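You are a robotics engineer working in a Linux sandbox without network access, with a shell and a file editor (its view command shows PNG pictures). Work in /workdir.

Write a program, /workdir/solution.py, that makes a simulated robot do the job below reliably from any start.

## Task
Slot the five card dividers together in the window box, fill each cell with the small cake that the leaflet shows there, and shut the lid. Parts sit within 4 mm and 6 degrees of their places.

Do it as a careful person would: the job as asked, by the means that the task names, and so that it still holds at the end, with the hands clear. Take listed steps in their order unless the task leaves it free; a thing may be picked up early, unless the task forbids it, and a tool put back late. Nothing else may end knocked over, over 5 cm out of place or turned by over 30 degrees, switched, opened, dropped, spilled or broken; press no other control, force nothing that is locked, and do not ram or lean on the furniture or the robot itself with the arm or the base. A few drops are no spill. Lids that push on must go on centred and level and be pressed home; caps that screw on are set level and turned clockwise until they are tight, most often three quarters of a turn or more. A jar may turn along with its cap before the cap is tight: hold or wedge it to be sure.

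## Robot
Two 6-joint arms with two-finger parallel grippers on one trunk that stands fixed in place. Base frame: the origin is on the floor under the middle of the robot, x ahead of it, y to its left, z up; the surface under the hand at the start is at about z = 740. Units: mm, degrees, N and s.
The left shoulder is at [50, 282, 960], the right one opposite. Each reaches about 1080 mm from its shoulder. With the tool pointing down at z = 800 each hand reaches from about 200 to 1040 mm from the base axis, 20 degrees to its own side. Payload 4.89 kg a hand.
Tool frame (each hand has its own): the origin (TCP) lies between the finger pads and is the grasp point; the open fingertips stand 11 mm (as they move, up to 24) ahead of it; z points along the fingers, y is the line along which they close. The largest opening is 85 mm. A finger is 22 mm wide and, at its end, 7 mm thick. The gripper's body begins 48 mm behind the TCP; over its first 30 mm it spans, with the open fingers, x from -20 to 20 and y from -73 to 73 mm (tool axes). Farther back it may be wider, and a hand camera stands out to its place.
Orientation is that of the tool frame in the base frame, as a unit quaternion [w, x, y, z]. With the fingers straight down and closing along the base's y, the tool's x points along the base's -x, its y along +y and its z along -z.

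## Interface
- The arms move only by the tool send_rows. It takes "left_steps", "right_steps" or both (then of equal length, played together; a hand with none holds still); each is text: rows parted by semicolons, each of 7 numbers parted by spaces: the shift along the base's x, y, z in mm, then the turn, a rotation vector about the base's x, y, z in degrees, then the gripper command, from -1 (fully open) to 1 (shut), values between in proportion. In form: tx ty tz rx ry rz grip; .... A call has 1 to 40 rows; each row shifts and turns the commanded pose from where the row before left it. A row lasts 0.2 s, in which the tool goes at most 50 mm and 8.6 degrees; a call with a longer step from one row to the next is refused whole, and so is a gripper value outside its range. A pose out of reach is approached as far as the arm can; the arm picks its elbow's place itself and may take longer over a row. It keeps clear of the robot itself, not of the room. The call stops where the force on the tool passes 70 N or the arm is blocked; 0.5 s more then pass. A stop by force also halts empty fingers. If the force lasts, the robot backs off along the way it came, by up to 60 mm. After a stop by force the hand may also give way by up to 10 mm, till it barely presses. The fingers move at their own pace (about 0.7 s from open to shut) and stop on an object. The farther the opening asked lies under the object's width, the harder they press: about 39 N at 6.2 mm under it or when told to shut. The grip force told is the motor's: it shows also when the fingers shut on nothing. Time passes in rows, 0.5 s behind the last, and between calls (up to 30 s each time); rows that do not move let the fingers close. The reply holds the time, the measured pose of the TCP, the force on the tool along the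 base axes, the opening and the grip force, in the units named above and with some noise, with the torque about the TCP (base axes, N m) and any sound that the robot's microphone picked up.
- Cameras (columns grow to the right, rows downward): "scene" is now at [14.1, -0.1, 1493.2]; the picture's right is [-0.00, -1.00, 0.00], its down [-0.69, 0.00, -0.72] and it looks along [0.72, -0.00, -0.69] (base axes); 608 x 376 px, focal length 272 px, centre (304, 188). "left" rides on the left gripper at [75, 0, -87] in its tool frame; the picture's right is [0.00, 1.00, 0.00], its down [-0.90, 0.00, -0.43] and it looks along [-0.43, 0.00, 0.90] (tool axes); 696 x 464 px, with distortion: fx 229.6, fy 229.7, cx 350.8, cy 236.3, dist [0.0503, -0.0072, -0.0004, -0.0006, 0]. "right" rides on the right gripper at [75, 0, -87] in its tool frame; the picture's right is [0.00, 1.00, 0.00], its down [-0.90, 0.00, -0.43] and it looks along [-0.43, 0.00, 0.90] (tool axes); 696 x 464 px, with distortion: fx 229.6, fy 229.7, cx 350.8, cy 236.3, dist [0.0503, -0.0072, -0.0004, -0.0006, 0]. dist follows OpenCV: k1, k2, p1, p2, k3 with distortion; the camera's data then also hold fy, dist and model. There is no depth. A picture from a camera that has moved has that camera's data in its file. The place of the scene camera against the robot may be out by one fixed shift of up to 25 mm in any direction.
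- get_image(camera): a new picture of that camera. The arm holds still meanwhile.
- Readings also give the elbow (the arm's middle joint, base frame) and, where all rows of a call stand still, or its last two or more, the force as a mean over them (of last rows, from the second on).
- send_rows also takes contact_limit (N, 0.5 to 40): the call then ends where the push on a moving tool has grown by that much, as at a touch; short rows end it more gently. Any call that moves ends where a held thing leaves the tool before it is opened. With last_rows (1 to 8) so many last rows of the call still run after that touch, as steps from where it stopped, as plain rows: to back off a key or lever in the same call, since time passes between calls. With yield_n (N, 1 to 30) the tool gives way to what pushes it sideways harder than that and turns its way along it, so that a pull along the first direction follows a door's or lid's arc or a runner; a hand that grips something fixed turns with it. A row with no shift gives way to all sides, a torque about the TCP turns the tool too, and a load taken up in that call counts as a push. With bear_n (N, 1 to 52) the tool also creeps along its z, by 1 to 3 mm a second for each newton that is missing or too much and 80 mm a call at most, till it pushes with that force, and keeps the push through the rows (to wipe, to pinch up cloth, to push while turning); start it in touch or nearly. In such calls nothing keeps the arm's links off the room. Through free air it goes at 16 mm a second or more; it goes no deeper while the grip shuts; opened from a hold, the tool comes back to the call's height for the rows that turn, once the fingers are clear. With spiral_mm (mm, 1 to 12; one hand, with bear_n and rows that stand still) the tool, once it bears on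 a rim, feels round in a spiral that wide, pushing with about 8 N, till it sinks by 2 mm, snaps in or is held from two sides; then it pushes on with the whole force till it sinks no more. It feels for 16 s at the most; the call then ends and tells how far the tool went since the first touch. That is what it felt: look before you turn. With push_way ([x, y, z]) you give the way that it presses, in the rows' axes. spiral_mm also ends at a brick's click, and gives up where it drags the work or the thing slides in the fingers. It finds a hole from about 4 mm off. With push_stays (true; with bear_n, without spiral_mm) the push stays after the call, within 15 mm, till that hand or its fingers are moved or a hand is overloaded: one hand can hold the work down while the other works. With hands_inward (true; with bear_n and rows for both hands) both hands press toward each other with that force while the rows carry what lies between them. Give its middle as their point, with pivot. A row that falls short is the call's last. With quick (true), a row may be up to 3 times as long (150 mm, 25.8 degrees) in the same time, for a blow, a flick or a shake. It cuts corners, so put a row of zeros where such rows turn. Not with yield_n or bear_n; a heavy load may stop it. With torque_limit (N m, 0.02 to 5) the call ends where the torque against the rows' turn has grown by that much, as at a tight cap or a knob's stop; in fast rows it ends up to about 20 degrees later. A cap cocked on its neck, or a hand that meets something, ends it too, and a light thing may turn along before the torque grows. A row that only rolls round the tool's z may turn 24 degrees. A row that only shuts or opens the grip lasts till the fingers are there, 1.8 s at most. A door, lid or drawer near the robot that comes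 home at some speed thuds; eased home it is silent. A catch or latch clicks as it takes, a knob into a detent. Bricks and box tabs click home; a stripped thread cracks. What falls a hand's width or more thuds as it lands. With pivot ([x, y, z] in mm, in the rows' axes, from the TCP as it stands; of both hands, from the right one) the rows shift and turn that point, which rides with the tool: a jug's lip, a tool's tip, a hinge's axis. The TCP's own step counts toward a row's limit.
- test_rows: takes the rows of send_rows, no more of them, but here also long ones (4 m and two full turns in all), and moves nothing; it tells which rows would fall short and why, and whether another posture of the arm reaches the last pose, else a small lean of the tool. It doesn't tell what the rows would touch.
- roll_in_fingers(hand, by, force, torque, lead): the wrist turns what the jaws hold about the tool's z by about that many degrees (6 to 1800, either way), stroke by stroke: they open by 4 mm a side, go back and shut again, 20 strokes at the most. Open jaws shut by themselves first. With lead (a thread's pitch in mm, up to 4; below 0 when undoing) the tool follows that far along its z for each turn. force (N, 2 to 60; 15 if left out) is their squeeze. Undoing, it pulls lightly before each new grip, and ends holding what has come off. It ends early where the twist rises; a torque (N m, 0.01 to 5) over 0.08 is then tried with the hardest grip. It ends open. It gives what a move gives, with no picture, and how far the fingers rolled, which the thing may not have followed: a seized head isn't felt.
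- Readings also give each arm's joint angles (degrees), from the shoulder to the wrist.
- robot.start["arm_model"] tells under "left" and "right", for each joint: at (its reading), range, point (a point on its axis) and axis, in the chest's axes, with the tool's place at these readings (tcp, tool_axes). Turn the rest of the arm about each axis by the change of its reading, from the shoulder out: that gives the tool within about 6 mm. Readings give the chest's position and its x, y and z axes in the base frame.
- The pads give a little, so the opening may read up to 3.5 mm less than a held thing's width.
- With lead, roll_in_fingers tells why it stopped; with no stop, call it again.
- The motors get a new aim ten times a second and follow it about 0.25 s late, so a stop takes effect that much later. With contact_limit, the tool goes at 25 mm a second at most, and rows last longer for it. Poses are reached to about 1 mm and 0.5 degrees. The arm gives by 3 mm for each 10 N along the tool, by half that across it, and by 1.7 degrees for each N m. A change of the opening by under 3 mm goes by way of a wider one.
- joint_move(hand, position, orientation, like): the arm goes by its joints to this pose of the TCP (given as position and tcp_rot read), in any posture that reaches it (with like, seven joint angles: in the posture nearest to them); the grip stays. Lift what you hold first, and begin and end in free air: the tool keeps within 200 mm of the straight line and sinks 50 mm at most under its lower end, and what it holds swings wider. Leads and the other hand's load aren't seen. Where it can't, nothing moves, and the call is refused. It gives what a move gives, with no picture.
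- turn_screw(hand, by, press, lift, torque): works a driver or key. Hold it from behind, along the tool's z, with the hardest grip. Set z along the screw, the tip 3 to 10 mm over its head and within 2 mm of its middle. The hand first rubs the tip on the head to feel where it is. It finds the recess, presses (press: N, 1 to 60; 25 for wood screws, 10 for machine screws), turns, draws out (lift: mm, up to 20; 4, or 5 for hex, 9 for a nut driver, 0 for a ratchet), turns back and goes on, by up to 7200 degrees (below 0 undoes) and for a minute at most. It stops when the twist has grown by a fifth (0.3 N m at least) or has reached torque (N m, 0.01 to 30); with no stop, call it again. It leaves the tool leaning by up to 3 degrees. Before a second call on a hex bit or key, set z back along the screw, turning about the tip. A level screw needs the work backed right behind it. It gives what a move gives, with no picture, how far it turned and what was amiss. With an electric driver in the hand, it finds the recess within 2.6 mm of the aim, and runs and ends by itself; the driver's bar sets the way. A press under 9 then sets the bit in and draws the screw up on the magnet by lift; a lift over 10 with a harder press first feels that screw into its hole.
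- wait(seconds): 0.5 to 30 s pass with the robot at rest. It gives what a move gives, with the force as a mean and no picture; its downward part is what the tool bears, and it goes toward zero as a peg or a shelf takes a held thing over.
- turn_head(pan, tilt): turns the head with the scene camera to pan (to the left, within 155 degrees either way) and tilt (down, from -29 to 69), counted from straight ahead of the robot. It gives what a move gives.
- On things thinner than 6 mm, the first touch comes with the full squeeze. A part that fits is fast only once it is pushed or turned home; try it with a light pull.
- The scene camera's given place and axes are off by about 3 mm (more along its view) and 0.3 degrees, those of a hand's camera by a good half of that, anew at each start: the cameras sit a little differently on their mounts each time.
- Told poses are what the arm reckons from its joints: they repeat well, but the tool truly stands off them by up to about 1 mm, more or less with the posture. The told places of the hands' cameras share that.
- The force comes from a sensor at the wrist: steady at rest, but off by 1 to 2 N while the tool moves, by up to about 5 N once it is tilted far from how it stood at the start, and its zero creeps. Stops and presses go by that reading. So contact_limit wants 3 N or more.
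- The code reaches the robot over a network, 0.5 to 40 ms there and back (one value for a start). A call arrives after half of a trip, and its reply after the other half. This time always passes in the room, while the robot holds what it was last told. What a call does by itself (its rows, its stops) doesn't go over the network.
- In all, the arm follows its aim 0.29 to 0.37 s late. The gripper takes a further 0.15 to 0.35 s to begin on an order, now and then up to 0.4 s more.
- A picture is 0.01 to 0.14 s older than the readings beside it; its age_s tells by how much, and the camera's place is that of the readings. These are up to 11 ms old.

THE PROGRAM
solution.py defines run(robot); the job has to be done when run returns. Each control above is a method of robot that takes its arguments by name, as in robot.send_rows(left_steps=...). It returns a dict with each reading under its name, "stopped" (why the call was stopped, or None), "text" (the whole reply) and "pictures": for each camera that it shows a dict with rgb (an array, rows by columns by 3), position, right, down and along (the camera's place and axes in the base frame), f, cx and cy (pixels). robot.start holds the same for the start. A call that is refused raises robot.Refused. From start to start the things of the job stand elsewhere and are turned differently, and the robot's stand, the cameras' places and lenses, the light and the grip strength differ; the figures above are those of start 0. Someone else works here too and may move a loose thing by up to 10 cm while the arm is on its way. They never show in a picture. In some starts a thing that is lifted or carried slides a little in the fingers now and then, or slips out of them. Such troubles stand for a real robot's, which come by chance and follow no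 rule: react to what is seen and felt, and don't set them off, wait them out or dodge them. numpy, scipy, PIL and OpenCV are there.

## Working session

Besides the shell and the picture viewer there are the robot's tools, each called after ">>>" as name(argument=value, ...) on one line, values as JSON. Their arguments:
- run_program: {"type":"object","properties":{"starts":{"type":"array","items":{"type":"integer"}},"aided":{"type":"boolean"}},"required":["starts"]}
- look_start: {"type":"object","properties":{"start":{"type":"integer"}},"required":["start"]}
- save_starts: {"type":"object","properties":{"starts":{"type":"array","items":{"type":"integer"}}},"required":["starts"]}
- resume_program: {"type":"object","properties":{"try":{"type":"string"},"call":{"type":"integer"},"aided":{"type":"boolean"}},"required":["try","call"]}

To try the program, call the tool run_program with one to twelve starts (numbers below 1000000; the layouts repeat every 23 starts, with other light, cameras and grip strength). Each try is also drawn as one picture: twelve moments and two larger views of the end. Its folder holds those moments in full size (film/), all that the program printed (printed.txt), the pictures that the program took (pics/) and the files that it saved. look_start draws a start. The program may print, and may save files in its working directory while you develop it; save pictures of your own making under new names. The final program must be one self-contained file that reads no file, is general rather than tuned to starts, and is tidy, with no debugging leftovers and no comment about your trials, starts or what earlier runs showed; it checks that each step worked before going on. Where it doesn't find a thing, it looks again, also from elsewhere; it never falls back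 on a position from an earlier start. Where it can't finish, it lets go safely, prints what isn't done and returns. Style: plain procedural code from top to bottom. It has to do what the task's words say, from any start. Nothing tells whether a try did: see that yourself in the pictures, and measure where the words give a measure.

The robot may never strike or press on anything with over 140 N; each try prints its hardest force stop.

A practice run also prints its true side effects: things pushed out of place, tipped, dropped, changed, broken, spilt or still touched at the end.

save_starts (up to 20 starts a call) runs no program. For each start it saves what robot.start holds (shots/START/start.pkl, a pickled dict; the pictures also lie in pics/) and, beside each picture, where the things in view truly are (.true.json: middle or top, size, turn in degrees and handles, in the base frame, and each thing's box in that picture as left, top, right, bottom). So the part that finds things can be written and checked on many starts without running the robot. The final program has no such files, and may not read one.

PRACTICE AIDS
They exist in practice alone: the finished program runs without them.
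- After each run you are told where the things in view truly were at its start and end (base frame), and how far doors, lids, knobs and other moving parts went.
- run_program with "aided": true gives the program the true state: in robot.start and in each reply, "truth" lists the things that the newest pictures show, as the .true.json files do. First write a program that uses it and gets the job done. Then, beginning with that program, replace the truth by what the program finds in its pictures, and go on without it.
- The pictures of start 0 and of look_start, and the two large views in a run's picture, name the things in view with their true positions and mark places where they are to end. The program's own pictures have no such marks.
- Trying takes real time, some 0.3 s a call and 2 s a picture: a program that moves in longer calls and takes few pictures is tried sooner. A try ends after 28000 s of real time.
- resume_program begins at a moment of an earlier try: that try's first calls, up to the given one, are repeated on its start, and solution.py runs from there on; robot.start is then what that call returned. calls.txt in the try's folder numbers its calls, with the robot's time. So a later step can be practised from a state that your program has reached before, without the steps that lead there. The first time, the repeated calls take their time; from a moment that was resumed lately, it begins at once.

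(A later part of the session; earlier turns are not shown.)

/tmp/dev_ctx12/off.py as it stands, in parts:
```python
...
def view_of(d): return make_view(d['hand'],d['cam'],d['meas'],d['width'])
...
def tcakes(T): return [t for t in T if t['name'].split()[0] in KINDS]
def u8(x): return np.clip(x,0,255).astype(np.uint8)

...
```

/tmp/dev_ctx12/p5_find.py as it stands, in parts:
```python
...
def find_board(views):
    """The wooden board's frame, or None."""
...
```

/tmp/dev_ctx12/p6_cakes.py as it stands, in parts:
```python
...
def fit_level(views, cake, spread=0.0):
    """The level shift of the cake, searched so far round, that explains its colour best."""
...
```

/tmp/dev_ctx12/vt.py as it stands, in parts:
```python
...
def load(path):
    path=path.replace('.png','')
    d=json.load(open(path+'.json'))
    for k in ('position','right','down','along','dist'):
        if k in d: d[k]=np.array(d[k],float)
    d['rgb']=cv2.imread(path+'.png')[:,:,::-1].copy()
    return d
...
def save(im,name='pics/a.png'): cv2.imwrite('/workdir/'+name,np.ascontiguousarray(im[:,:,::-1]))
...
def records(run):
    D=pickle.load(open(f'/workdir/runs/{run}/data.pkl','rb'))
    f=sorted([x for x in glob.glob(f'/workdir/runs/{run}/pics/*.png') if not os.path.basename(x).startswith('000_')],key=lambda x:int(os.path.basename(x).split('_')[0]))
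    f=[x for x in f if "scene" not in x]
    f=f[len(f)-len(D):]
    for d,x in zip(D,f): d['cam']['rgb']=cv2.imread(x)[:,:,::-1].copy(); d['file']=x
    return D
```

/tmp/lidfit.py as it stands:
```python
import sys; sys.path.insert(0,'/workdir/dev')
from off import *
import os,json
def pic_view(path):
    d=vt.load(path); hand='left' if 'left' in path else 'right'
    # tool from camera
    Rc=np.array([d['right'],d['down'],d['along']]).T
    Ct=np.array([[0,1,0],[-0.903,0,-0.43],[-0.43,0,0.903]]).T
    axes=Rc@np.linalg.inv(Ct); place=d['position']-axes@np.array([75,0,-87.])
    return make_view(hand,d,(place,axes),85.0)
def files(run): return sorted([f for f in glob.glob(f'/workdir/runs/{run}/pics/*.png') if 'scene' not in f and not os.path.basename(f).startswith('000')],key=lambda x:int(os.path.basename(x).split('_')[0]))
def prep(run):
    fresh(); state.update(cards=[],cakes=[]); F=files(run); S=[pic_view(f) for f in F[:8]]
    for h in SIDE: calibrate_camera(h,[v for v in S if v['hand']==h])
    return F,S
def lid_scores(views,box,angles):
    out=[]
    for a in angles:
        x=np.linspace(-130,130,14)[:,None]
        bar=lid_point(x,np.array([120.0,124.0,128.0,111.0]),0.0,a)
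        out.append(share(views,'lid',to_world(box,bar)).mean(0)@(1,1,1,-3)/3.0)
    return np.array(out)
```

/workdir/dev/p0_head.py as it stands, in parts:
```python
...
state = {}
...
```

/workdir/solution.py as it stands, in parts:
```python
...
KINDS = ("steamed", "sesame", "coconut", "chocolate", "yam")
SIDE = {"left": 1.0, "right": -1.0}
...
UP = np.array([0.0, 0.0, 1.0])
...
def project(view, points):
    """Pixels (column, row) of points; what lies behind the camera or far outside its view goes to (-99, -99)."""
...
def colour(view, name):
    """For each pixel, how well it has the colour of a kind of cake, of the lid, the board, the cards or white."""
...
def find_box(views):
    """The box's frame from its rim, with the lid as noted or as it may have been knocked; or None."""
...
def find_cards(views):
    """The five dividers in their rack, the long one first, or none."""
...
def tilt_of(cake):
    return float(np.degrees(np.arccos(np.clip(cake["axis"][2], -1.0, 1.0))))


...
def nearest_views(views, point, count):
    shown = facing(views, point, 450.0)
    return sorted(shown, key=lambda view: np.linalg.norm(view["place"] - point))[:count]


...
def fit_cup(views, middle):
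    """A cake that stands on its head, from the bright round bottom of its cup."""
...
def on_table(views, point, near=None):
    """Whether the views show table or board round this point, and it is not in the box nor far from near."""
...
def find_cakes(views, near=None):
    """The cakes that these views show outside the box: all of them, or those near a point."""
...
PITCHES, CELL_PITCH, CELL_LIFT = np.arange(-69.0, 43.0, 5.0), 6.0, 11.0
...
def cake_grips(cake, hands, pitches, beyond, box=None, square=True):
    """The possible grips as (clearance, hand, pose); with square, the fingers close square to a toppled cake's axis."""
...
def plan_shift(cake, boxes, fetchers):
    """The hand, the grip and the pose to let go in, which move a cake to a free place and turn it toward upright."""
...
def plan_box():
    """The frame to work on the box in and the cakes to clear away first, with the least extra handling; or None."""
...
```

View /workdir/pics/a.png

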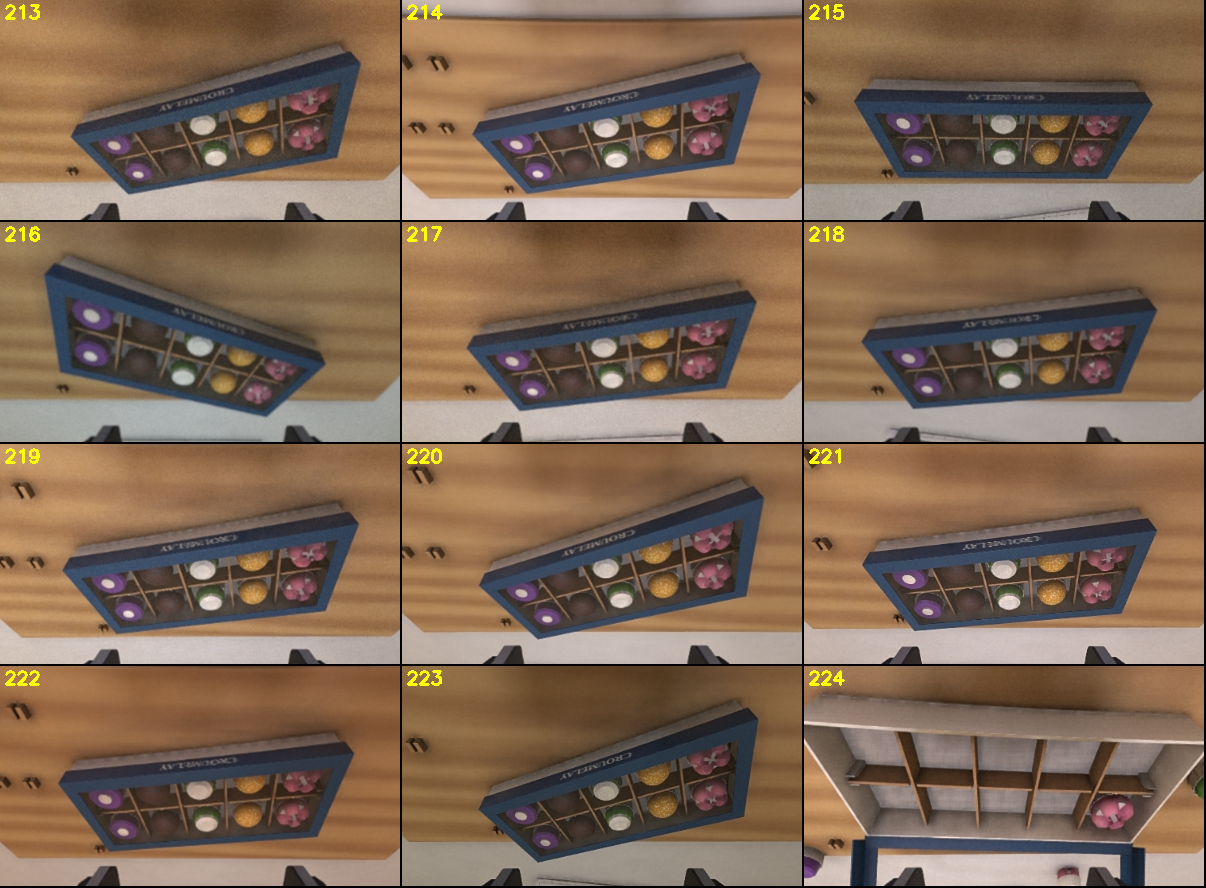

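View /workdir/runs/060_start224/film.png

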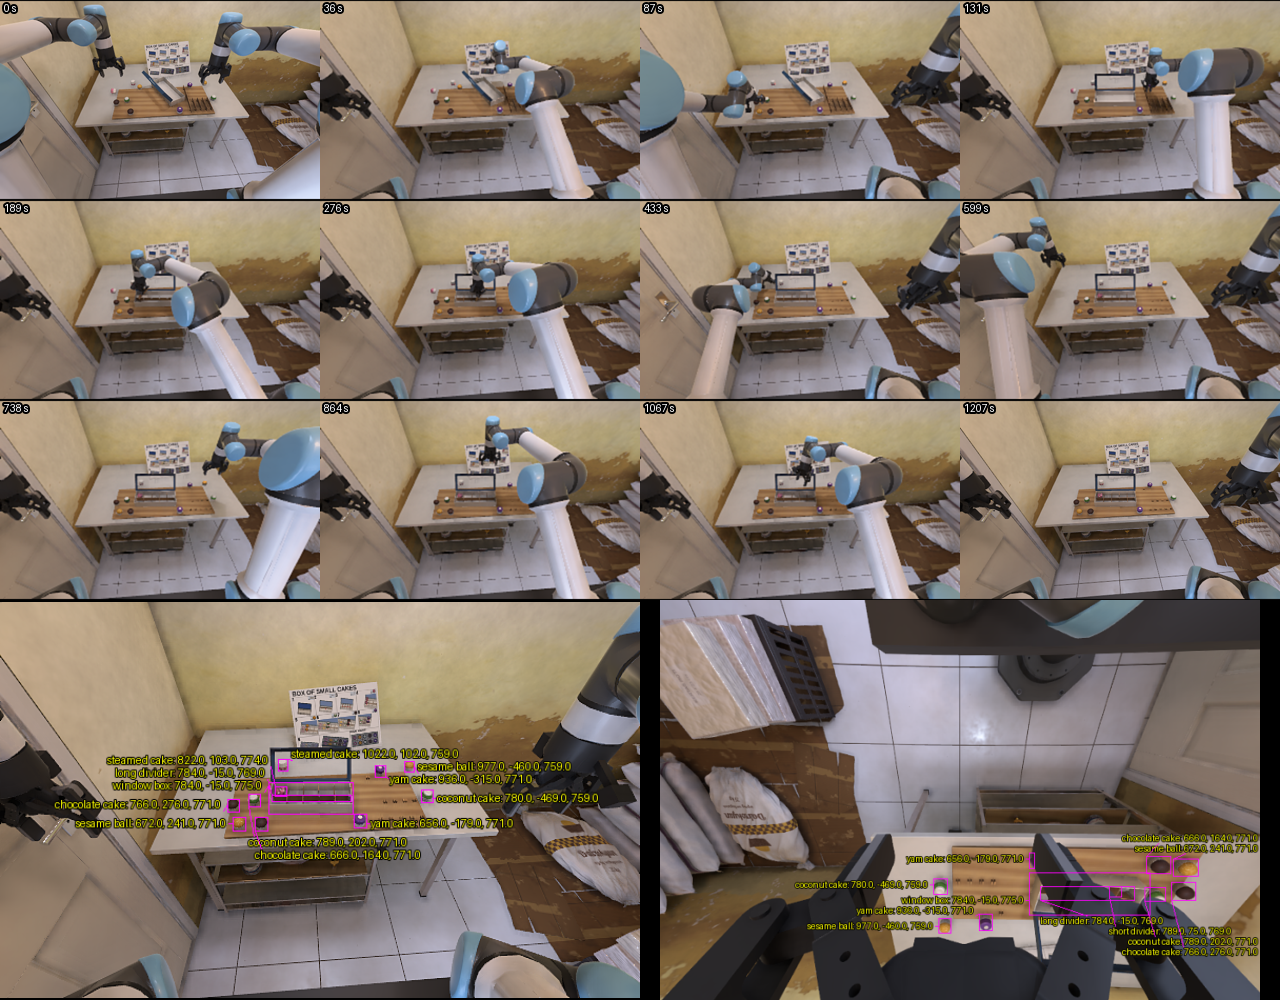

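```bash
cd /workdir; cat > /tmp/a224.py <<'E'
exec(open('/tmp/lidfit.py').read())
F,S=prep('060_start224')
state['board']=find_board(S); print(state['board'])
P=[]
for f in F:
    v=pic_view(f); n=int(os.path.basename(f).split('_')[0])
    print(n,v['hand'][0],np.round(v['tool'][0]).astype(int).tolist(),end='; ')
    if n>420: break
E
python3 /tmp/a224.py
```

```text
[786.5 -73.    0. ]
5 l [740, 380, 1010]; 8 l [890, 379, 1010]; 12 l [880, 120, 1009]; 15 l [741, 120, 1010]; 20 r [740, -382, 1012]; 24 r [889, -382, 1011]; 27 r [880, -121, 1012]; 31 r [740, -122, 1012]; 35 r [1015, -174, 938]; 42 l [921, 154, 888]; 46 l [913, 129, 892]; 49 l [946, 147, 892]; 53 l [929, 137, 856]; 56 l [937, 126, 818]; 72 l [724, 240, 888]; 76 l [637, 241, 892]; 80 l [673, 204, 893]; 85 r [907, -171, 857]; 99 r [724, -11, 856]; 102 r [789, -263, 852]; 118 r [788, -15, 856]; 123 r [785, -16, 831]; 132 r [785, -16, 851]; 135 r [693, -301, 852]; 150 r [771, 83, 856]; 155 r [770, 73, 829]; 163 r [769, 76, 850]; 166 r [694, -339, 852]; 181 r [770, 23, 856]; 186 r [768, 14, 830]; 194 r [767, 13, 850]; 197 r [693, -377, 852]; 211 r [766, -38, 856]; 217 r [764, -47, 829]; 225 r [765, -46, 851]; 228 r [694, -415, 852]; 242 r [763, -97, 856]; 247 r [759, -106, 828]; 255 r [760, -105, 850]; 259 l [918, 279, 877]; 263 l [881, 328, 883]; 266 l [918, 291, 882]; 270 l [918, 352, 843]; 273 l [919, 342, 804]; 289 l [918, 351, 875]; 293 l [861, 376, 880]; 296 l [894, 357, 880]; 299 l [987, 175, 880]; 302 l [1006, 206, 881]; 305 l [987, 174, 880]; 309 l [981, 199, 828]; 312 l [1001, 188, 796]; 340 l [741, 380, 1010]; 343 l [891, 380, 1009]; 346 l [880, 120, 1010]; 349 l [740, 120, 1010]; 354 r [740, -382, 1011]; 357 r [890, -381, 1011]; 361 r [880, -121, 1011]; 364 r [740, -122, 1011]; 368 l [675, 395, 980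]; 372 l [869, 440, 979]; 375 l [931, 250, 980]; 378 l [900, 20, 980]; 381 l [720, 19, 980]; 384 l [680, 250, 980]; 389 r [699, -472, 982]; 392 r [879, -471, 982]; 396 r [930, -252, 982]; 399 r [900, -21, 981]; 402 r [720, -22, 981]; 405 r [680, -252, 982]; 411 l [833, 99, 873]; 417 r [827, -42, 875]; 420 r [828, -107, 874]; 423 r [809, -60, 914]; 
```

```bash
cd /workdir; cat > /tmp/a224.py <<'E'
exec(open('/tmp/lidfit.py').read())
F,S=prep('060_start224')
ims=[]
for n in (299,302,305,309,312,346):
    v=pic_view(f'/workdir/runs/060_start224/pics/{n:03d}_left.png')
    im=u8(v['rgb'])[:380,100:600].copy(); cv2.putText(im,str(n),(5,20),0,0.7,(255,255,0),2); ims.append(im)
save(np.vstack([np.hstack(ims[:3]),np.hstack(ims[3:])]),'a')
E
grep -n "def save" -A4 dev/vt.py; python3 /tmp/a224.py; sed -n 305,340p runs/060_start224/calls.txt | tr '\n' ';'
```

```text
28:def save(im,name='pics/a.png'): cv2.imwrite('/workdir/'+name,np.ascontiguousarray(im[:,:,::-1]))
29-def stack(ims,cols=1):
30-    h=max(i.shape[0] for i in ims); w=max(i.shape[1] for i in ims)
31-    if cols==1:
32-        return np.vstack([np.pad(i,((0,4),(0,w-i.shape[1]),(0,0))) for i in ims])
305 447.2 s send_rows;306 447.2 s get_image;307 448.8 s send_rows;308 449.6 s send_rows;309 449.6 s get_image;310 453.1 s send_rows;311 456.1 s send_rows;312 456.9 s send_rows;313 456.9 s get_image;314 458.7 s send_rows;315 459.5 s send_rows;316 459.5 s get_image;317 462.6 s send_rows;318 464.5 s send_rows;319 465.3 s send_rows;320 465.3 s get_image;321 466.9 s send_rows;322 467.8 s send_rows;323 467.8 s get_image;324 474.6 s send_rows;325 477.5 s send_rows;326 478.3 s send_rows;327 478.3 s get_image;328 480.3 s send_rows;329 481.1 s send_rows;330 481.2 s get_image;331 483.8 s send_rows;332 484.6 s send_rows;333 484.6 s get_image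;334 486.7 s send_rows;335 487.5 s send_rows;336 487.5 s get_image;337 489.3 s send_rows;338 490.1 s send_rows;339 490.1 s get_image;340 492.8 s send_rows;Traceback (most recent call last):
  File "/tmp/a224.py", line 7, in <module>
    save(np.vstack([np.hstack(ims[:3]),np.hstack(ims[3:])]),'a')
    ~~~~^^^^^^^^^^^^^^^^^^^^^^^^^^^^^^^^^^^^^^^^^^^^^^^^^^^^^^^^
  File "/workdir/dev/vt.py", line 28, in save
    def save(im,name='pics/a.png'): cv2.imwrite('/workdir/'+name,np.ascontiguousarray(im[:,:,::-1]))
                                    ~~~~~~~~~~~^^^^^^^^^^^^^^^^^^^^^^^^^^^^^^^^^^^^^^^^^^^^^^^^^^^^^
cv2.error: OpenCV(4.12.0) /io/opencv/modules/imgcodecs/src/loadsave.cpp:1051: error: (-2:Unspecified error) could not find a writer for the specified extension in function 'imwrite_'
```

```bash
cd /workdir; sed -i "s/,'a')/)/" /tmp/a224.py; python3 /tmp/a224.py
```

```text
(no output)
```

View /workdir/pics/a.png

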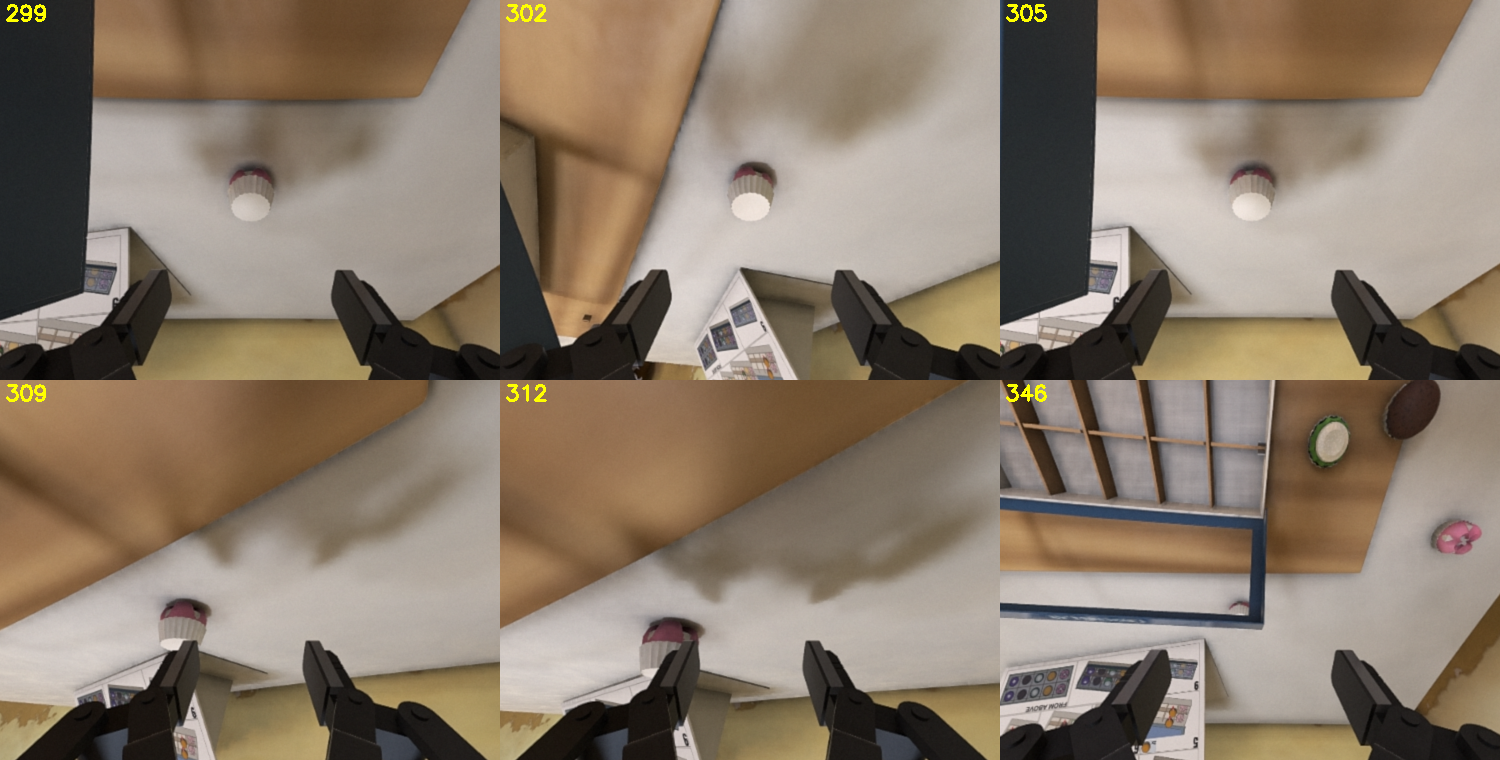

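```bash
cd /workdir; sed -n '/^def find_cards/,/^def read_panel/p' solution.py | sed -n 14,45p; cat > /tmp/a224.py <<'E'
exec(open('/tmp/lidfit.py').read())
F,S=prep('060_start224')
state['board']=find_board(S); state['box']=find_box(S); state['cards']=find_cards(S)
V=[pic_view(f) for f in F if 340<=int(os.path.basename(f).split('_')[0])<=405]
state['box']=find_box(V); print(state['box'])
for c in state['cards']: c.update(where='box',off=np.zeros(3))
p=np.array([1022,102,759.])
ims=[]
for v in V:
    px=project(v,[p])[0]
    if 0<px[0]<696 and 0<px[1]<464:
        im=cv2.getRectSubPix(u8(v['rgb']),(70,70),tuple(map(float,px))); im=cv2.resize(im,None,fx=2.5,fy=2.5,interpolation=cv2.INTER_CUBIC)
        cv2.putText(im,'%d'%np.hypot(*(v['place']-p)[:2]),(5,20),0,0.6,(255,255,0),2); ims.append(im)
while len(ims)%7: ims.append(ims[0]*0)
save(np.vstack([np.hstack(ims[i:i+7]) for i in range(0,len(ims),7)]))
def show(cs): print([(c['kind'],np.round(c['middle']).astype(int).tolist(),int(tilt_of(c)),round(float(c['quality']),2)) for c in cs])
show(find_cakes(V))
def unscreened(v):
    d={k:v[k] for k in ('hand','rgb','tool','told','place','dist','axes','focal','centre','grey')}
    d['free']=v['free']*(cv2.dilate(colour(v,'lid'),np.ones((3,3)))<0.5)
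    return d
W=[unscreened(v) for v in V]
show(find_cakes(W))
print(on_table(V,p),on_table(W,p))
show([fit_cup(nearest_views(X,p,4),p) for X in (V,W)])
cake={'kind':None,'middle':p,'axis':-UP,'where':'table'}
state['cakes']=[c for c in find_cakes(V) if np.linalg.norm(c['middle']-p)>40]+[cake]; state['kinds']=[k for k in KINDS for _ in 'ab']
t=time.time(); print(len(cake_grips(cake,SIDE,PITCHES,6.0)),plan_shift(cake,[state['box']],tuple(SIDE)),time.time()-t)
t=time.time(); r=plan_box(); print(r and r[0], r and len(r[1]),time.time()-t)
E
python3 /tmp/a224.py
```

```text
        return []
    rack, quality = fit_frame(near, np.vstack([card_pairs(length, top) + [x, y, 0] for x, y, length in places]),
                              rack, 14.0, 1.0)
    for (x, y, length), slot in zip(places, (0.0, *SLOTS)):
        frame = np.array([*to_world(rack, (x, y, 0))[:2], rack[2]])
        cards.append({"rack": frame, "frame": frame.copy(), "length": length, "slot": slot, "off": np.zeros(3),
                      "proud": 0.0, "where": "rack"})
    return cards if quality > 0.05 else []


# ---------------------------------------------------------------- reading the leaflet

PRINTED = {"steamed": (0.16, 0.12, -0.06), "sesame": (0.17, -0.37, -0.09), "coconut": (-0.06, 0.0, 0.1),
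           "chocolate": (0.04, 0.05, -0.56), "yam": (0.06, 0.26, -0.16)}  # red and blue against green, and light


def leaflet_panels(view):
    """The dark four-cornered pictures that the view shows at the back of the table, upright and squared up."""
    y, z = np.meshgrid(np.arange(560.0, -560.0, -1.5), np.arange(960.0, 640.0, -1.5))
    x = state["board"][0] + 387.0 + 0.35 * (z - TABLE_Z)
    picture = sample(view["rgb"], project(view, np.stack([x, y, z], -1)))
    grey, panels = cv2.GaussianBlur(picture.mean(2), (0, 0), 1.0), []
    dark = ndimage.binary_fill_holes(grey < 0.66 * ndimage.grey_closing(grey, 71))
    dark = ndimage.binary_opening(dark, np.ones((13, 13)))
    for contour in cv2.findContours(np.uint8(dark), cv2.RETR_EXTERNAL, cv2.CHAIN_APPROX_NONE)[0]:
        contour = np.float32(contour[:, 0])
        corners = contour[np.argmax(contour @ np.array([(-1, -1), (1, -1), (1, 1), (-1, 1)]).T, 0)]
        if max(1500.0, 0.85 * cv2.contourArea(contour)) < cv2.contourArea(corners) < 9000.0:
            warp = cv2.getPerspectiveTransform(corners, np.float32([(0, 0), (155, 0), (155, 68), (0, 68)]))
            panels.append(cv2.warpPerspective(picture, warp, (155, 68)))
    return panels

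[784.11 -15.97 -93.26]
[('sesame', [672, 241, 773], 16, 0.9), ('chocolate', [765, 276, 772], 11, 0.89), ('chocolate', [665, 164, 772], 7, 0.89), ('sesame', [976, -462, 761], 8, 0.87), ('yam', [935, -317, 773], 1, 0.84), ('yam', [655, -181, 772], 4, 0.84), ('steamed', [893, 394, 758], 1, 0.79), ('coconut', [789, 201, 772], 1, 0.73), ('coconut', [780, -471, 760], 2, 0.73)]
[('sesame', [672, 241, 773], 16, 0.9), ('chocolate', [765, 276, 772], 11, 0.89), ('chocolate', [665, 164, 772], 7, 0.89), ('sesame', [976, -462, 761], 8, 0.87), ('yam', [935, -317, 773], 1, 0.84), ('yam', [655, -181, 772], 4, 0.84), ('steamed', [893, 394, 758], 1, 0.79), ('coconut', [789, 201, 772], 1, 0.73), ('coconut', [780, -471, 760], 2, 0.73), (None, [1022, 101, 759], 180, 0.44)]
True True
[(None, [1021, 102, 759], 180, -0.01), (None, [1022, 101, 759], 180, 0.4)]
6 ('left', array([1017.2 ,  110.31,  772.2 ,  -60.  ,   36.  ]), array([ 648.87,   50.1 ,  779.89, -100.  ,  -68.  ])) 0.13365936279296875
[784.11 -15.97 -93.26] 1 1.5118799209594727
```

View /workdir/pics/a.png

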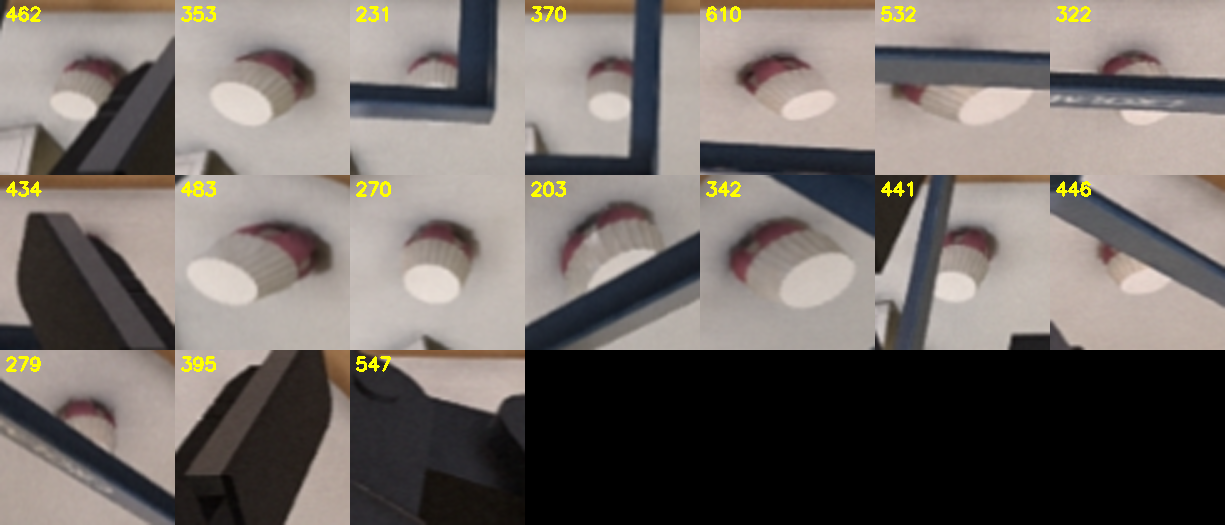

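```bash
cd /workdir; cat dev/x_log.py; ls -d runs/*_start* | sed 's/_start.*//' | uniq -c | tr '\n' ' '; du -sh runs; df -h /workdir | tail -1
```

```text
# development-only logging (wraps the program's functions)
import sys, json, pickle, time, traceback
np.set_printoptions(suppress=True, precision=1, linewidth=220)
DEV={'truth':{}, 'data':[], 'n':0, 'depth':0, 't0':time.time(), 'last':[]}
def say(*a): print('%4d %5.0f'%(DEV['n'],time.time()-DEV['t0']),' '*DEV['depth'],*a,file=DEV['log'])
def brief(x):
    if isinstance(x,dict) and 'middle' in x: return '<%s %s t%.0f q%.2f %s>'%(x['kind'],x['middle'],tilt_of(x),x.get('quality',0),x['where'])
    if isinstance(x,dict) and 'slot' in x: return '<card %d %s %s>'%(x['slot'],x['frame'],x['where'])
    if isinstance(x,dict): return '<view>'
    if isinstance(x,(list,tuple)): return '['+', '.join(brief(y) for y in x)+']'
    if isinstance(x,np.ndarray) and x.size>8: return 'arr%s'%(x.shape,)
    if isinstance(x,(float,np.floating)): return '%.2f'%x
    return str(x)
def true_near(p,names=None,r=40):
    T=[t for t in DEV['last'] if (names is None or any(n in t['name'] for n in names)) and np.linalg.norm(np.array(t['centre'][:2])-p[:2])<r]
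    return ' '.join('TRUE(%s %s yaw%d t%d)'%(t['name'][:5],np.array(t['centre']),t['yaw'],t['tilt']) for t in T)
def traced(name,result=True,args=True,extra=None):
    f=globals()[name]
    def g(*a,**k):
        if args: say(name,*[brief(x) for x in a])
        DEV['depth']+=1
        try: r=f(*a,**k)
        finally: DEV['depth']-=1
        if result: say('=',name,brief(r),extra(a,r) if extra else '')
        return r
    globals()[name]=g
class Spy:
    def __init__(s,robot): s.robot=robot; s.start=robot.start; s.Refused=robot.Refused
    def send_rows(s,**k):
        DEV['n']+=1; r=s.robot.send_rows(**k); h='left' if 'left_steps' in k else 'right'
        snd=[l for l in r['text'].split('\n') if 'sound' in l.lower() or 'heard' in l.lower()]
        if r['stopped'] or snd or 'contact_limit' in k or np.linalg.norm(r[h+'_contact_force'])>4:
            say('rows',h,np.array(r[h+'_position']),'F',np.array(r[h+'_contact_force']),'w',r[h+'_gripper_width'],'g',r[h+'_grip_force'],'STOP '+r['stopped'] if r['stopped'] else '',*snd)
        return r
    def get_image(s,camera):
        DEV['n']+=1; r=s.robot.get_image(camera=camera); p=dict(r['pictures'][camera]); p.pop('rgb')
        T=r.get('truth') or []; DEV['last']=T
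        DEV['data'].append(dict(n=DEV['n'],tag=[f.name for f in traceback.extract_stack() if f.name not in ('g','look','get_image')][-3:],hand=camera,pose=state['pose'][camera].copy(),meas=measured(camera),width=opening(camera),cam=p,truth=T,
            state=pickle.dumps({k:v for k,v in state.items() if k not in ('robot','reading')})))
        h=state['held'][camera]
        if h is not None:
            place,axes=measured(camera); mid=place+axes@state['load'][camera][:,:3].mean(0)
            T=[t for t in T if np.linalg.norm(t['centre']-mid)<25]
            if T: say('INHAND',T[0]['name'],(T[0]['centre']-mid)@axes,'tilt',T[0]['tilt'])
        return r
for n in ('take_cake','put_cake','shift_cake','lower_cake','fill_cell','drag_box','take_card','lower_card','shut_lid','free_hand','look_round','square_card','press_card','centre_cake','fetch_stray','take_stock','return_card','return_cake'): traced(n,False) if n in globals() else None
for n in ('sink','lid_angle'): traced(n,True,False)
for n in ('plan_shift','plan_card','plan_drag','plan_lid','plan_box'): traced(n,True,False) if n in ('plan_shift','plan_box') else None
traced('inspect',True,False,lambda a,r:brief(a[0])+true_near(a[0]['middle'],KINDS))
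traced('follow_cake',True,False,lambda a,r:brief(a[0])+true_near(a[0]['middle'],KINDS))
traced('note_card',True,False,lambda a,r:'%s %s off %s proud %.1f'%(a[0]['slot'],a[0]['where'],a[0]['off'],a[0]['proud']))
traced('lift_cake',True,False,lambda a,r:'w %.1f g %.1f'%(opening(a[1]),grip_force(a[1])))
traced('note_cakes',True,False,lambda a,r:'\n'+'\n'.join('            '+brief(c) for c in state['cakes']))
traced('read_leaflet',True,False,lambda a,r:' '.join(k[:3] for k in state['kinds']))
_ff=fit_frame
def fit_frame(views,pairs,guess,spread,turn):
    f,q=_ff(views,pairs,guess,spread,turn)
    say('fit_frame',len(views),f,'moved',f-guess,'q%.2f'%q,true_near(f,('box','divider'),12 if len(pairs)<150 else 30) if len(views)==1 else ''); return f,q
_fl=fit_level
def fit_level(views,cake,spread=0.0):
    r=_fl(views,cake,spread)
    if cake['where'] in ('hand','cell'): say('fit_level',brief(r),'moved',r['middle']-cake['middle'],'inbox',to_frame(state['box'],r['middle']),true_near(r['middle'],KINDS,20))
    return r
def verdict(robot):
    T=list(robot.get_image(camera='scene').get('truth') or [])
    b=[t for t in T if t['name']=='window box']
    if not b: return
    box=np.array([*b[0]['centre'][:2],b[0]['yaw']],float)
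    if abs(wrap(state['box'][2]-box[2]))<0.9: box[2]=state['box'][2]
    out=[]
    for t in T:
        p=to_frame(box,t['centre']); k=t['name'].split()[0]
        if k in KINDS:
            own=CELLS[2*KINDS.index(k):2*KINDS.index(k)+2]; d=p-own[np.argmin(np.linalg.norm(own-p,axis=1))]
            out.append('%s%s(%.1f,%.1f,%.0f t%d)'%('!!' if np.linalg.norm(d)>3.3 or t['tilt']>4 else '',k[:3],*d,t['tilt']))
        elif 'divider' in t['name']:
            x=0 if k=='long' else min(SLOTS,key=lambda s:abs(s-p[0])); d=p-(x,0,768.5); y=(t['yaw']-box[2]-(k!='long')*90+90)%180-90
            out.append('%s%s(%.1f,%.1f,%.0f y%.0f t%d)'%('!!' if np.linalg.norm(d)>3 or t['tilt']>4 or abs(y)>4 else '',k[:2],*d,y,t['tilt']))
        elif 'lid' in t['name']: out.append('lid%s'%{a:t[a] for a in t if a not in ('name','box','size','foot_top_z')})
    say('VERDICT n=%d'%len(out),' '.join(out))
_run=run
def run(robot):
    DEV['log']=open('log.txt','w',buffering=1)
    real=sys.stdout
    class Tee:
        def write(s,t):
            real.write(t)
            if t.strip(): say('PRINT',t)
        def flush(s): real.flush()
    sys.stdout=Tee()
    try:
        _run(Spy(robot))
        verdict(robot)
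    except Exception: say(traceback.format_exc()); raise
    finally:
        sys.stdout=real; pickle.dump(DEV['data'],open('data.pkl','wb'))
def push_on(hand): return np.array(state["reading"][hand + "_contact_force"], float)
      1 runs/003       1 runs/004       1 runs/005       1 runs/006       1 runs/007       1 runs/008       1 runs/009       3 runs/010       1 runs/011       7 runs/013       1 runs/014       1 runs/015       1 runs/016       1 runs/017       1 runs/018       1 runs/019       1 runs/020       2 runs/021       2 runs/022       2 runs/023       1 runs/024       1 runs/025       4 runs/026       8 runs/027       1 runs/028      12 runs/029       6 runs/030       2 runs/031       8 runs/032       1 runs/033       1 runs/034       3 runs/035       1 runs/036      12 runs/037       1 runs/038       1 runs/039       1 runs/040      12 runs/041       1 runs/042       1 runs/043       1 runs/044       1 runs/045       1 runs/046      12 runs/047       1 runs/048       1 runs/049       1 runs/050       1 runs/051       1 runs/052       1 runs/053       1 runs/054       1 runs/055       1 runs/056       1 runs/057       1 runs/058      12 runs/059      12 runs/060 7.9G	runs
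/dev/vda        252G  9.4G   72G  12% /
```

```bash
cd /workdir; cat > /tmp/cups.py <<'E'
import sys; sys.path.insert(0,'/workdir/dev')
from off import *
import os
out=[]
for r in sorted(glob.glob('/workdir/runs/0[2-5]*_start*')):
    run=os.path.basename(r)
    if run[:3] not in ('029','037','041','059','027') or not os.path.exists(r+'/data.pkl'): continue
    try: D=vt.records(run)
    except Exception as e: print(run,e); continue
    for d in D:
        if 'follow_cake' not in d['tag']: continue
        st=pickle.loads(d['state']); place,axes=d['meas']
        cs=[c for c in st['cakes'] if c['where']=='table']
        c=min(cs,key=lambda c:np.linalg.norm(np.cross(c['middle']-place,axes[:,2])))
        if c['kind'] is not None: continue
        out.append((run,d))
pickle.dump(out,open('/tmp/cups.pkl','wb')); print(len(out))
E
time python3 /tmp/cups.py; grep -n "def records" -A12 dev/vt.py
```

```text
82
37:def records(run):
38-    D=pickle.load(open(f'/workdir/runs/{run}/data.pkl','rb'))
39-    f=sorted([x for x in glob.glob(f'/workdir/runs/{run}/pics/*.png') if not os.path.basename(x).startswith('000_')],key=lambda x:int(os.path.basename(x).split('_')[0]))
40-    f=[x for x in f if "scene" not in x]
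41-    f=f[len(f)-len(D):]
42-    for d,x in zip(D,f): d['cam']['rgb']=cv2.imread(x)[:,:,::-1].copy(); d['file']=x
43-    return D
real	1m22.879s
user	1m18.308s
sys	0m3.090s
```

```bash
cd /workdir; cat > /tmp/cups2.py <<'E'
import sys; sys.path.insert(0,'/workdir/dev')
from off import *
out=pickle.load(open('/tmp/cups.pkl','rb')); rng=np.random.default_rng(0); ims=[]
def q(v,c):
    cup=fit_cup([v],c['middle']); fits=[fit_level([v],dict(c,kind=k),6.0) for k in KINDS]; b=max(fits,key=lambda f:f['quality'])
    return cup,b
for run,d in out:
    state.clear(); state.update(pickle.loads(d['state'])); [c.setdefault('rack',c['frame']) for c in state['cards']]; [c.setdefault('off',np.zeros(3)) for c in state['cards']]
    v=view_of(d); place,axes=d['meas']
    cs=[c for c in state['cakes'] if c['where']=='table']
    c=min(cs,key=lambda c:np.linalg.norm(np.cross(c['middle']-place,axes[:,2])))
    T=[t for t in tcakes(d['truth']) if np.linalg.norm(t['centre']-c['middle'])<30]
    cup,b=q(v,c); ac=axes[:,1]
    negs=[]
    for s in (-1,1):
        n=dict(c,middle=c['middle']+s*60*ac); m=c['middle']; c['middle']=n['middle']; a,bb=q(v,n); c['middle']=m; negs.append('%.2f/%.2f'%(a['quality'],bb['quality']))
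    sight=c['middle']-v['place']
    err=(T[0]['centre']-c['middle'])@ac if T else np.nan
    print(run[:3]+run[9:],d['n'],'p%3.0f d%3.0f el%2.0f'%(d['pose'][4],np.linalg.norm(sight),np.degrees(np.arctan2(-sight[2],np.hypot(*sight[:2])))),T[0]['name'][:3] if T else '---','cup %.2f %s %.2f'%(cup['quality'],b['kind'][:3],b['quality']),'err %.1f cup %.1f col %.1f'%(err,(cup['middle']-c['middle'])@ac,(b['middle']-c['middle'])@ac),*negs)
    px=project(v,[c['middle']])[0]; ims.append(cv2.getRectSubPix(u8(v['rgb']),(100,110),tuple(map(float,px))))
while len(ims)%14: ims.append(ims[0]*0)
save(np.vstack([np.hstack(ims[i:i+14]) for i in range(0,len(ims),14)]))
E
time python3 /tmp/cups2.py
```

```text
027112 175 p 36 d188 el31 ste cup 0.43 ste 0.63 err 1.6 cup 0.1 col 0.9 -0.06/0.00 0.00/0.00
027112 177 p 36 d152 el25 ste cup 0.41 ste 0.65 err 1.6 cup -0.2 col 0.8 -0.01/0.00 0.01/0.00
027112 231 p 41 d189 el26 coc cup 0.36 coc 0.76 err 1.3 cup 0.0 col 0.0 0.03/0.00 0.00/0.00
027112 233 p 41 d152 el20 coc cup 0.34 coc 0.83 err 1.3 cup 0.1 col 0.1 -0.00/0.01 0.00/0.00
027115 200 p 36 d188 el30 coc cup 0.40 coc 0.73 err 0.3 cup -0.3 col 0.1 0.01/0.00 0.01/0.00
027115 202 p 36 d152 el25 coc cup 0.44 coc 0.81 err 0.3 cup -0.4 col -0.2 -0.00/0.00 0.01/0.00
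027116 174 p 41 d191 el25 yam cup 0.36 yam 0.64 err 0.2 cup 0.0 col -0.0 -0.00/0.00 0.03/0.00
027116 176 p 41 d156 el20 yam cup 0.34 yam 0.62 err 0.2 cup -0.6 col 0.4 0.00/0.00 -0.00/0.00
027121 201 p -9 d188 el76 cho cup 0.54 ste 0.00 err 0.9 cup 0.3 col 0.0 -0.02/0.00 -0.01/0.00
027121 203 p -9 d152 el70 cho cup 0.45 ste 0.00 err 0.9 cup 0.2 col 0.0 -0.01/0.00 -0.01/0.00
027121 229 p-59 d188 el54 cho cup 0.46 cho 0.44 err -0.8 cup -0.3 col -0.7 0.01/0.00 0.01/0.00
027121 231 p-59 d152 el60 cho cup 0.50 cho 0.27 err -0.8 cup -0.6 col -1.0 0.03/0.00 0.02/0.00
027121 282 p-19 d188 el86 ses cup 0.57 ste 0.00 err -0.5 cup -0.0 col 0.0 0.03/0.00 0.00/0.00
027121 284 p-19 d151 el80 ses cup 0.54 ste 0.00 err -0.5 cup -0.3 col 0.0 0.06/0.00 -0.00/0.00
027121 310 p-59 d187 el54 ses cup 0.50 ste 0.00 err 0.0 cup 0.5 col 0.0 0.02/0.00 0.00/0.00
027121 312 p-59 d151 el60 ses cup 0.54 cho 0.00 err 0.0 cup 0.0 col 1.6 -0.01/0.00 -0.02/0.00
027122 260 p-34 d189 el79 ste cup 0.45 ste 0.00 err 0.6 cup 0.1 col 0.0 0.11/0.00 -0.04/0.00
027122 262 p-34 d153 el85 ste cup 0.44 ste 0.00 err 0.6 cup -0.5 col 0.0 0.13/0.00 0.02/0.00
027122 289 p 41 d187 el26 ste cup 0.28 ste 0.30 err 0.2 cup 0.2 col 0.1 -0.01/0.00 0.03/0.00
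027122 291 p 41 d151 el20 ste cup 0.21 ste 0.21 err 0.2 cup 0.1 col 1.0 0.00/0.00 -0.00/0.00
029125 217 p 36 d187 el31 yam cup 0.32 yam 0.80 err -0.5 cup -1.2 col -1.0 0.01/0.00 -0.01/0.00
029125 220 p 36 d152 el25 yam cup 0.32 yam 0.85 err -0.5 cup -0.9 col -0.7 -0.00/0.00 -0.03/0.00
029125 400 p 36 d187 el31 ses cup 0.27 ses 0.65 err 0.5 cup 0.6 col 0.3 0.00/0.00 0.02/0.00
029125 403 p 36 d152 el25 ses cup 0.09 ses 0.70 err 0.5 cup 0.6 col 0.7 -0.01/0.00 -0.00/0.00
029130 458 p 41 d188 el25 ses cup 0.36 ses 0.69 err 1.2 cup 0.3 col 1.2 0.00/0.00 -0.01/0.00
029130 461 p 41 d152 el20 ses cup 0.37 ses 0.79 err 1.2 cup 0.1 col 0.5 0.01/0.00 -0.00/0.00
029131 232 p 41 d191 el26 ses cup 0.34 ses 0.64 err 0.6 cup -0.3 col 0.3 -0.00/0.00 0.01/0.00
029131 235 p 41 d155 el20 ses cup 0.33 ses 0.77 err 0.6 cup -0.1 col 0.3 -0.00/0.00 0.01/0.00
029132 216 p 36 d191 el31 ste cup 0.43 ste 0.62 err 0.1 cup -0.1 col -0.1 0.01/0.00 0.01/0.00
029132 219 p 36 d155 el24 ste cup 0.39 ste 0.53 err 0.1 cup -0.2 col -0.7 0.00/0.00 -0.01/0.00
029135 219 p 36 d187 el30 ste cup 0.40 ste 0.58 err 0.7 cup 0.2 col 0.8 -0.03/0.00 -0.00/0.00
029135 222 p 36 d151 el24 ste cup 0.37 ste 0.56 err 0.7 cup -0.4 col 0.8 -0.00/0.00 0.00/0.00
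029138 320 p 36 d192 el30 coc cup 0.39 coc 0.71 err 0.6 cup 0.3 col 0.7 0.01/0.00 0.01/0.00
029138 323 p 36 d155 el24 coc cup 0.46 coc 0.80 err 0.6 cup 0.4 col 0.3 0.00/0.00 -0.00/0.00
029139 218 p 41 d190 el25 yam cup 0.37 yam 0.63 err -1.1 cup -1.0 col -0.6 0.00/0.00 0.01/0.00
029139 221 p 41 d154 el19 yam cup 0.34 yam 0.60 err -1.1 cup -1.1 col -0.4 0.00/0.00 -0.00/0.00
029139 277 p 41 d191 el26 yam cup 0.36 yam 0.82 err -0.6 cup 0.3 col 0.4 0.00/0.00 -0.05/0.00
029139 280 p 41 d155 el19 yam cup 0.27 yam 0.87 err -0.6 cup 0.2 col 0.1 0.00/0.01 -0.01/0.00
037167 268 p 41 d191 el26 cho cup 0.41 cho 0.65 err 0.8 cup 0.9 col 0.8 -0.01/0.00 0.01/0.00
037167 271 p 41 d154 el19 cho cup 0.37 cho 0.63 err 0.8 cup 0.9 col 0.9 0.02/0.00 -0.01/0.00
037167 341 p 36 d191 el30 ses cup 0.42 ses 0.60 err 0.1 cup 0.0 col 0.3 0.02/0.00 0.02/0.00
037167 344 p 36 d154 el25 ses cup 0.36 ses 0.76 err 0.1 cup 0.3 col 0.6 -0.04/0.00 -0.00/0.00
037168 396 p -9 d192 el76 ste cup 0.52 ste 0.00 err 0.7 cup -0.2 col 0.0 -0.04/0.00 0.01/0.00
037168 399 p -9 d156 el69 ste cup 0.35 yam 0.07 err 0.7 cup 0.6 col -0.7 -0.03/0.00 -0.02/0.00
037168 434 p 41 d192 el25 ste cup 0.51 ste 0.63 err 0.5 cup 0.7 col 0.7 0.02/0.00 0.00/0.32
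037168 437 p 41 d156 el19 ste cup 0.47 ste 0.67 err 0.5 cup 0.7 col 1.1 0.00/0.01 0.00/0.00
037169 221 p 41 d193 el26 cho cup 0.54 cho 0.56 err -0.2 cup 0.6 col 1.0 0.02/0.00 0.01/0.00
037169 224 p 41 d158 el20 cho cup 0.53 cho 0.62 err -0.2 cup 0.7 col 0.6 0.01/0.00 -0.00/0.00
037171 221 p 36 d188 el31 ses cup 0.37 ses 0.69 err 0.7 cup -0.2 col 0.1 0.01/0.00 0.00/0.00
037171 224 p 36 d152 el25 ses cup 0.24 ses 0.71 err 0.7 cup -0.7 col -0.1 0.00/0.00 -0.00/0.00
037171 295 p 36 d186 el31 yam cup 0.39 yam 0.81 err 0.5 cup 1.0 col 1.6 0.01/0.00 0.00/0.00
037171 298 p 36 d150 el24 yam cup 0.36 yam 0.87 err 0.5 cup 0.6 col 1.2 0.00/0.00 -0.01/0.00
037171 386 p 41 d187 el26 yam cup 0.28 yam 0.80 err 0.9 cup 1.1 col 1.5 -0.00/0.00 -0.00/0.00
037171 389 p 41 d151 el20 yam cup 0.42 yam 0.83 err 0.9 cup 1.3 col 1.5 -0.00/0.00 -0.00/0.00
037176 328 p 41 d191 el26 ses cup 0.35 ses 0.69 err 0.2 cup -0.2 col 0.1 0.02/0.00 0.00/0.00
037176 331 p 41 d155 el20 ses cup 0.36 ses 0.76 err 0.2 cup 0.0 col 0.1 0.02/0.00 -0.00/0.00
041177 230 p 41 d190 el26 ses cup 0.31 ses 0.60 err -1.0 cup -1.0 col 0.1 -0.00/0.00 0.01/0.00
041177 233 p 41 d153 el19 --- cup -0.07 ste 0.00 err nan cup 4.9 col 0.0 0.00/0.00 -0.00/0.00
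041177 314 p 41 d189 el26 ses cup 0.36 ses 0.60 err -1.4 cup -0.9 col 0.1 0.00/0.00 0.01/0.00
041177 317 p 41 d154 el20 ses cup 0.33 ses 0.78 err -1.4 cup -1.0 col -0.1 0.00/0.00 -0.00/0.00
041178 257 p 36 d192 el31 ste cup 0.41 ste 0.51 err 0.1 cup 0.4 col -0.4 0.01/0.00 -0.00/0.00
041178 260 p 36 d156 el24 ste cup 0.38 ste 0.44 err 0.1 cup 0.1 col -1.2 0.00/0.00 0.01/0.00
041181 225 p 36 d189 el30 ste cup 0.43 ste 0.60 err 1.3 cup 0.1 col 0.7 -0.05/0.00 0.01/0.00
041181 228 p 36 d154 el23 ste cup 0.41 ste 0.58 err 1.3 cup -0.7 col 0.4 -0.00/0.00 0.01/0.00
041181 299 p 41 d189 el25 --- cup -0.01 ste 0.00 err nan cup -0.5 col 0.0 0.02/0.00 -0.00/0.00
041181 302 p 41 d154 el18 --- cup 0.03 ste 0.00 err nan cup 6.3 col 0.0 -0.00/0.01 0.01/0.00
041181 441 p 41 d189 el25 coc cup 0.36 coc 0.77 err 1.9 cup 0.5 col 0.9 0.00/0.00 0.04/0.00
041181 444 p 41 d154 el18 coc cup 0.35 coc 0.83 err 1.9 cup 0.2 col 0.7 0.01/0.00 -0.00/0.00
041184 294 p 41 d188 el26 coc cup 0.36 coc 0.77 err -0.3 cup 0.1 col 0.3 -0.03/0.00 -0.00/0.00
041184 297 p 41 d151 el19 coc cup 0.26 coc 0.84 err -0.3 cup -0.3 col -0.1 0.00/0.00 -0.03/0.00
059201 268 p 36 d191 el30 ste cup 0.42 ste 0.49 err -0.4 cup -0.7 col -1.7 0.02/0.00 0.01/0.00
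059201 271 p 36 d155 el24 ste cup 0.41 ste 0.46 err -0.4 cup -0.3 col -1.7 -0.00/0.00 -0.02/0.00
059204 232 p 36 d187 el31 ste cup 0.40 ste 0.61 err 1.5 cup 0.0 col 0.7 -0.04/0.00 0.01/0.00
059204 235 p 36 d150 el25 ste cup 0.36 ste 0.60 err 1.5 cup -0.3 col 0.9 -0.00/0.00 -0.00/0.00
059204 306 p 41 d187 el26 coc cup 0.37 coc 0.76 err 1.8 cup 0.7 col 0.8 0.01/0.00 0.01/0.00
059204 309 p 41 d152 el20 coc cup 0.29 coc 0.82 err 1.8 cup 0.6 col 0.8 -0.01/0.00 -0.00/0.00
059204 559 p 41 d187 el26 coc cup 0.59 coc 0.76 err -0.4 cup -0.3 col -0.1 -0.00/0.00 0.01/0.00
059204 562 p 41 d151 el20 coc cup 0.59 coc 0.82 err -0.4 cup -0.3 col -0.1 -0.00/0.00 -0.00/0.00
059207 373 p 41 d190 el25 coc cup 0.34 coc 0.77 err -0.2 cup -0.3 col -0.3 -0.02/0.00 0.02/0.00
059207 376 p 41 d155 el18 coc cup 0.24 coc 0.84 err -0.2 cup 0.0 col -0.4 0.00/0.00 -0.02/0.00
059208 271 p 41 d187 el26 yam cup 0.36 yam 0.66 err -0.5 cup -0.4 col -0.2 0.00/0.00 0.02/0.00
059208 274 p 41 d150 el21 yam cup 0.33 yam 0.61 err -0.5 cup -0.3 col -0.4 0.00/0.00 0.00/0.00
real	0m16.841s
user	0m16.785s
sys	0m0.228s
```

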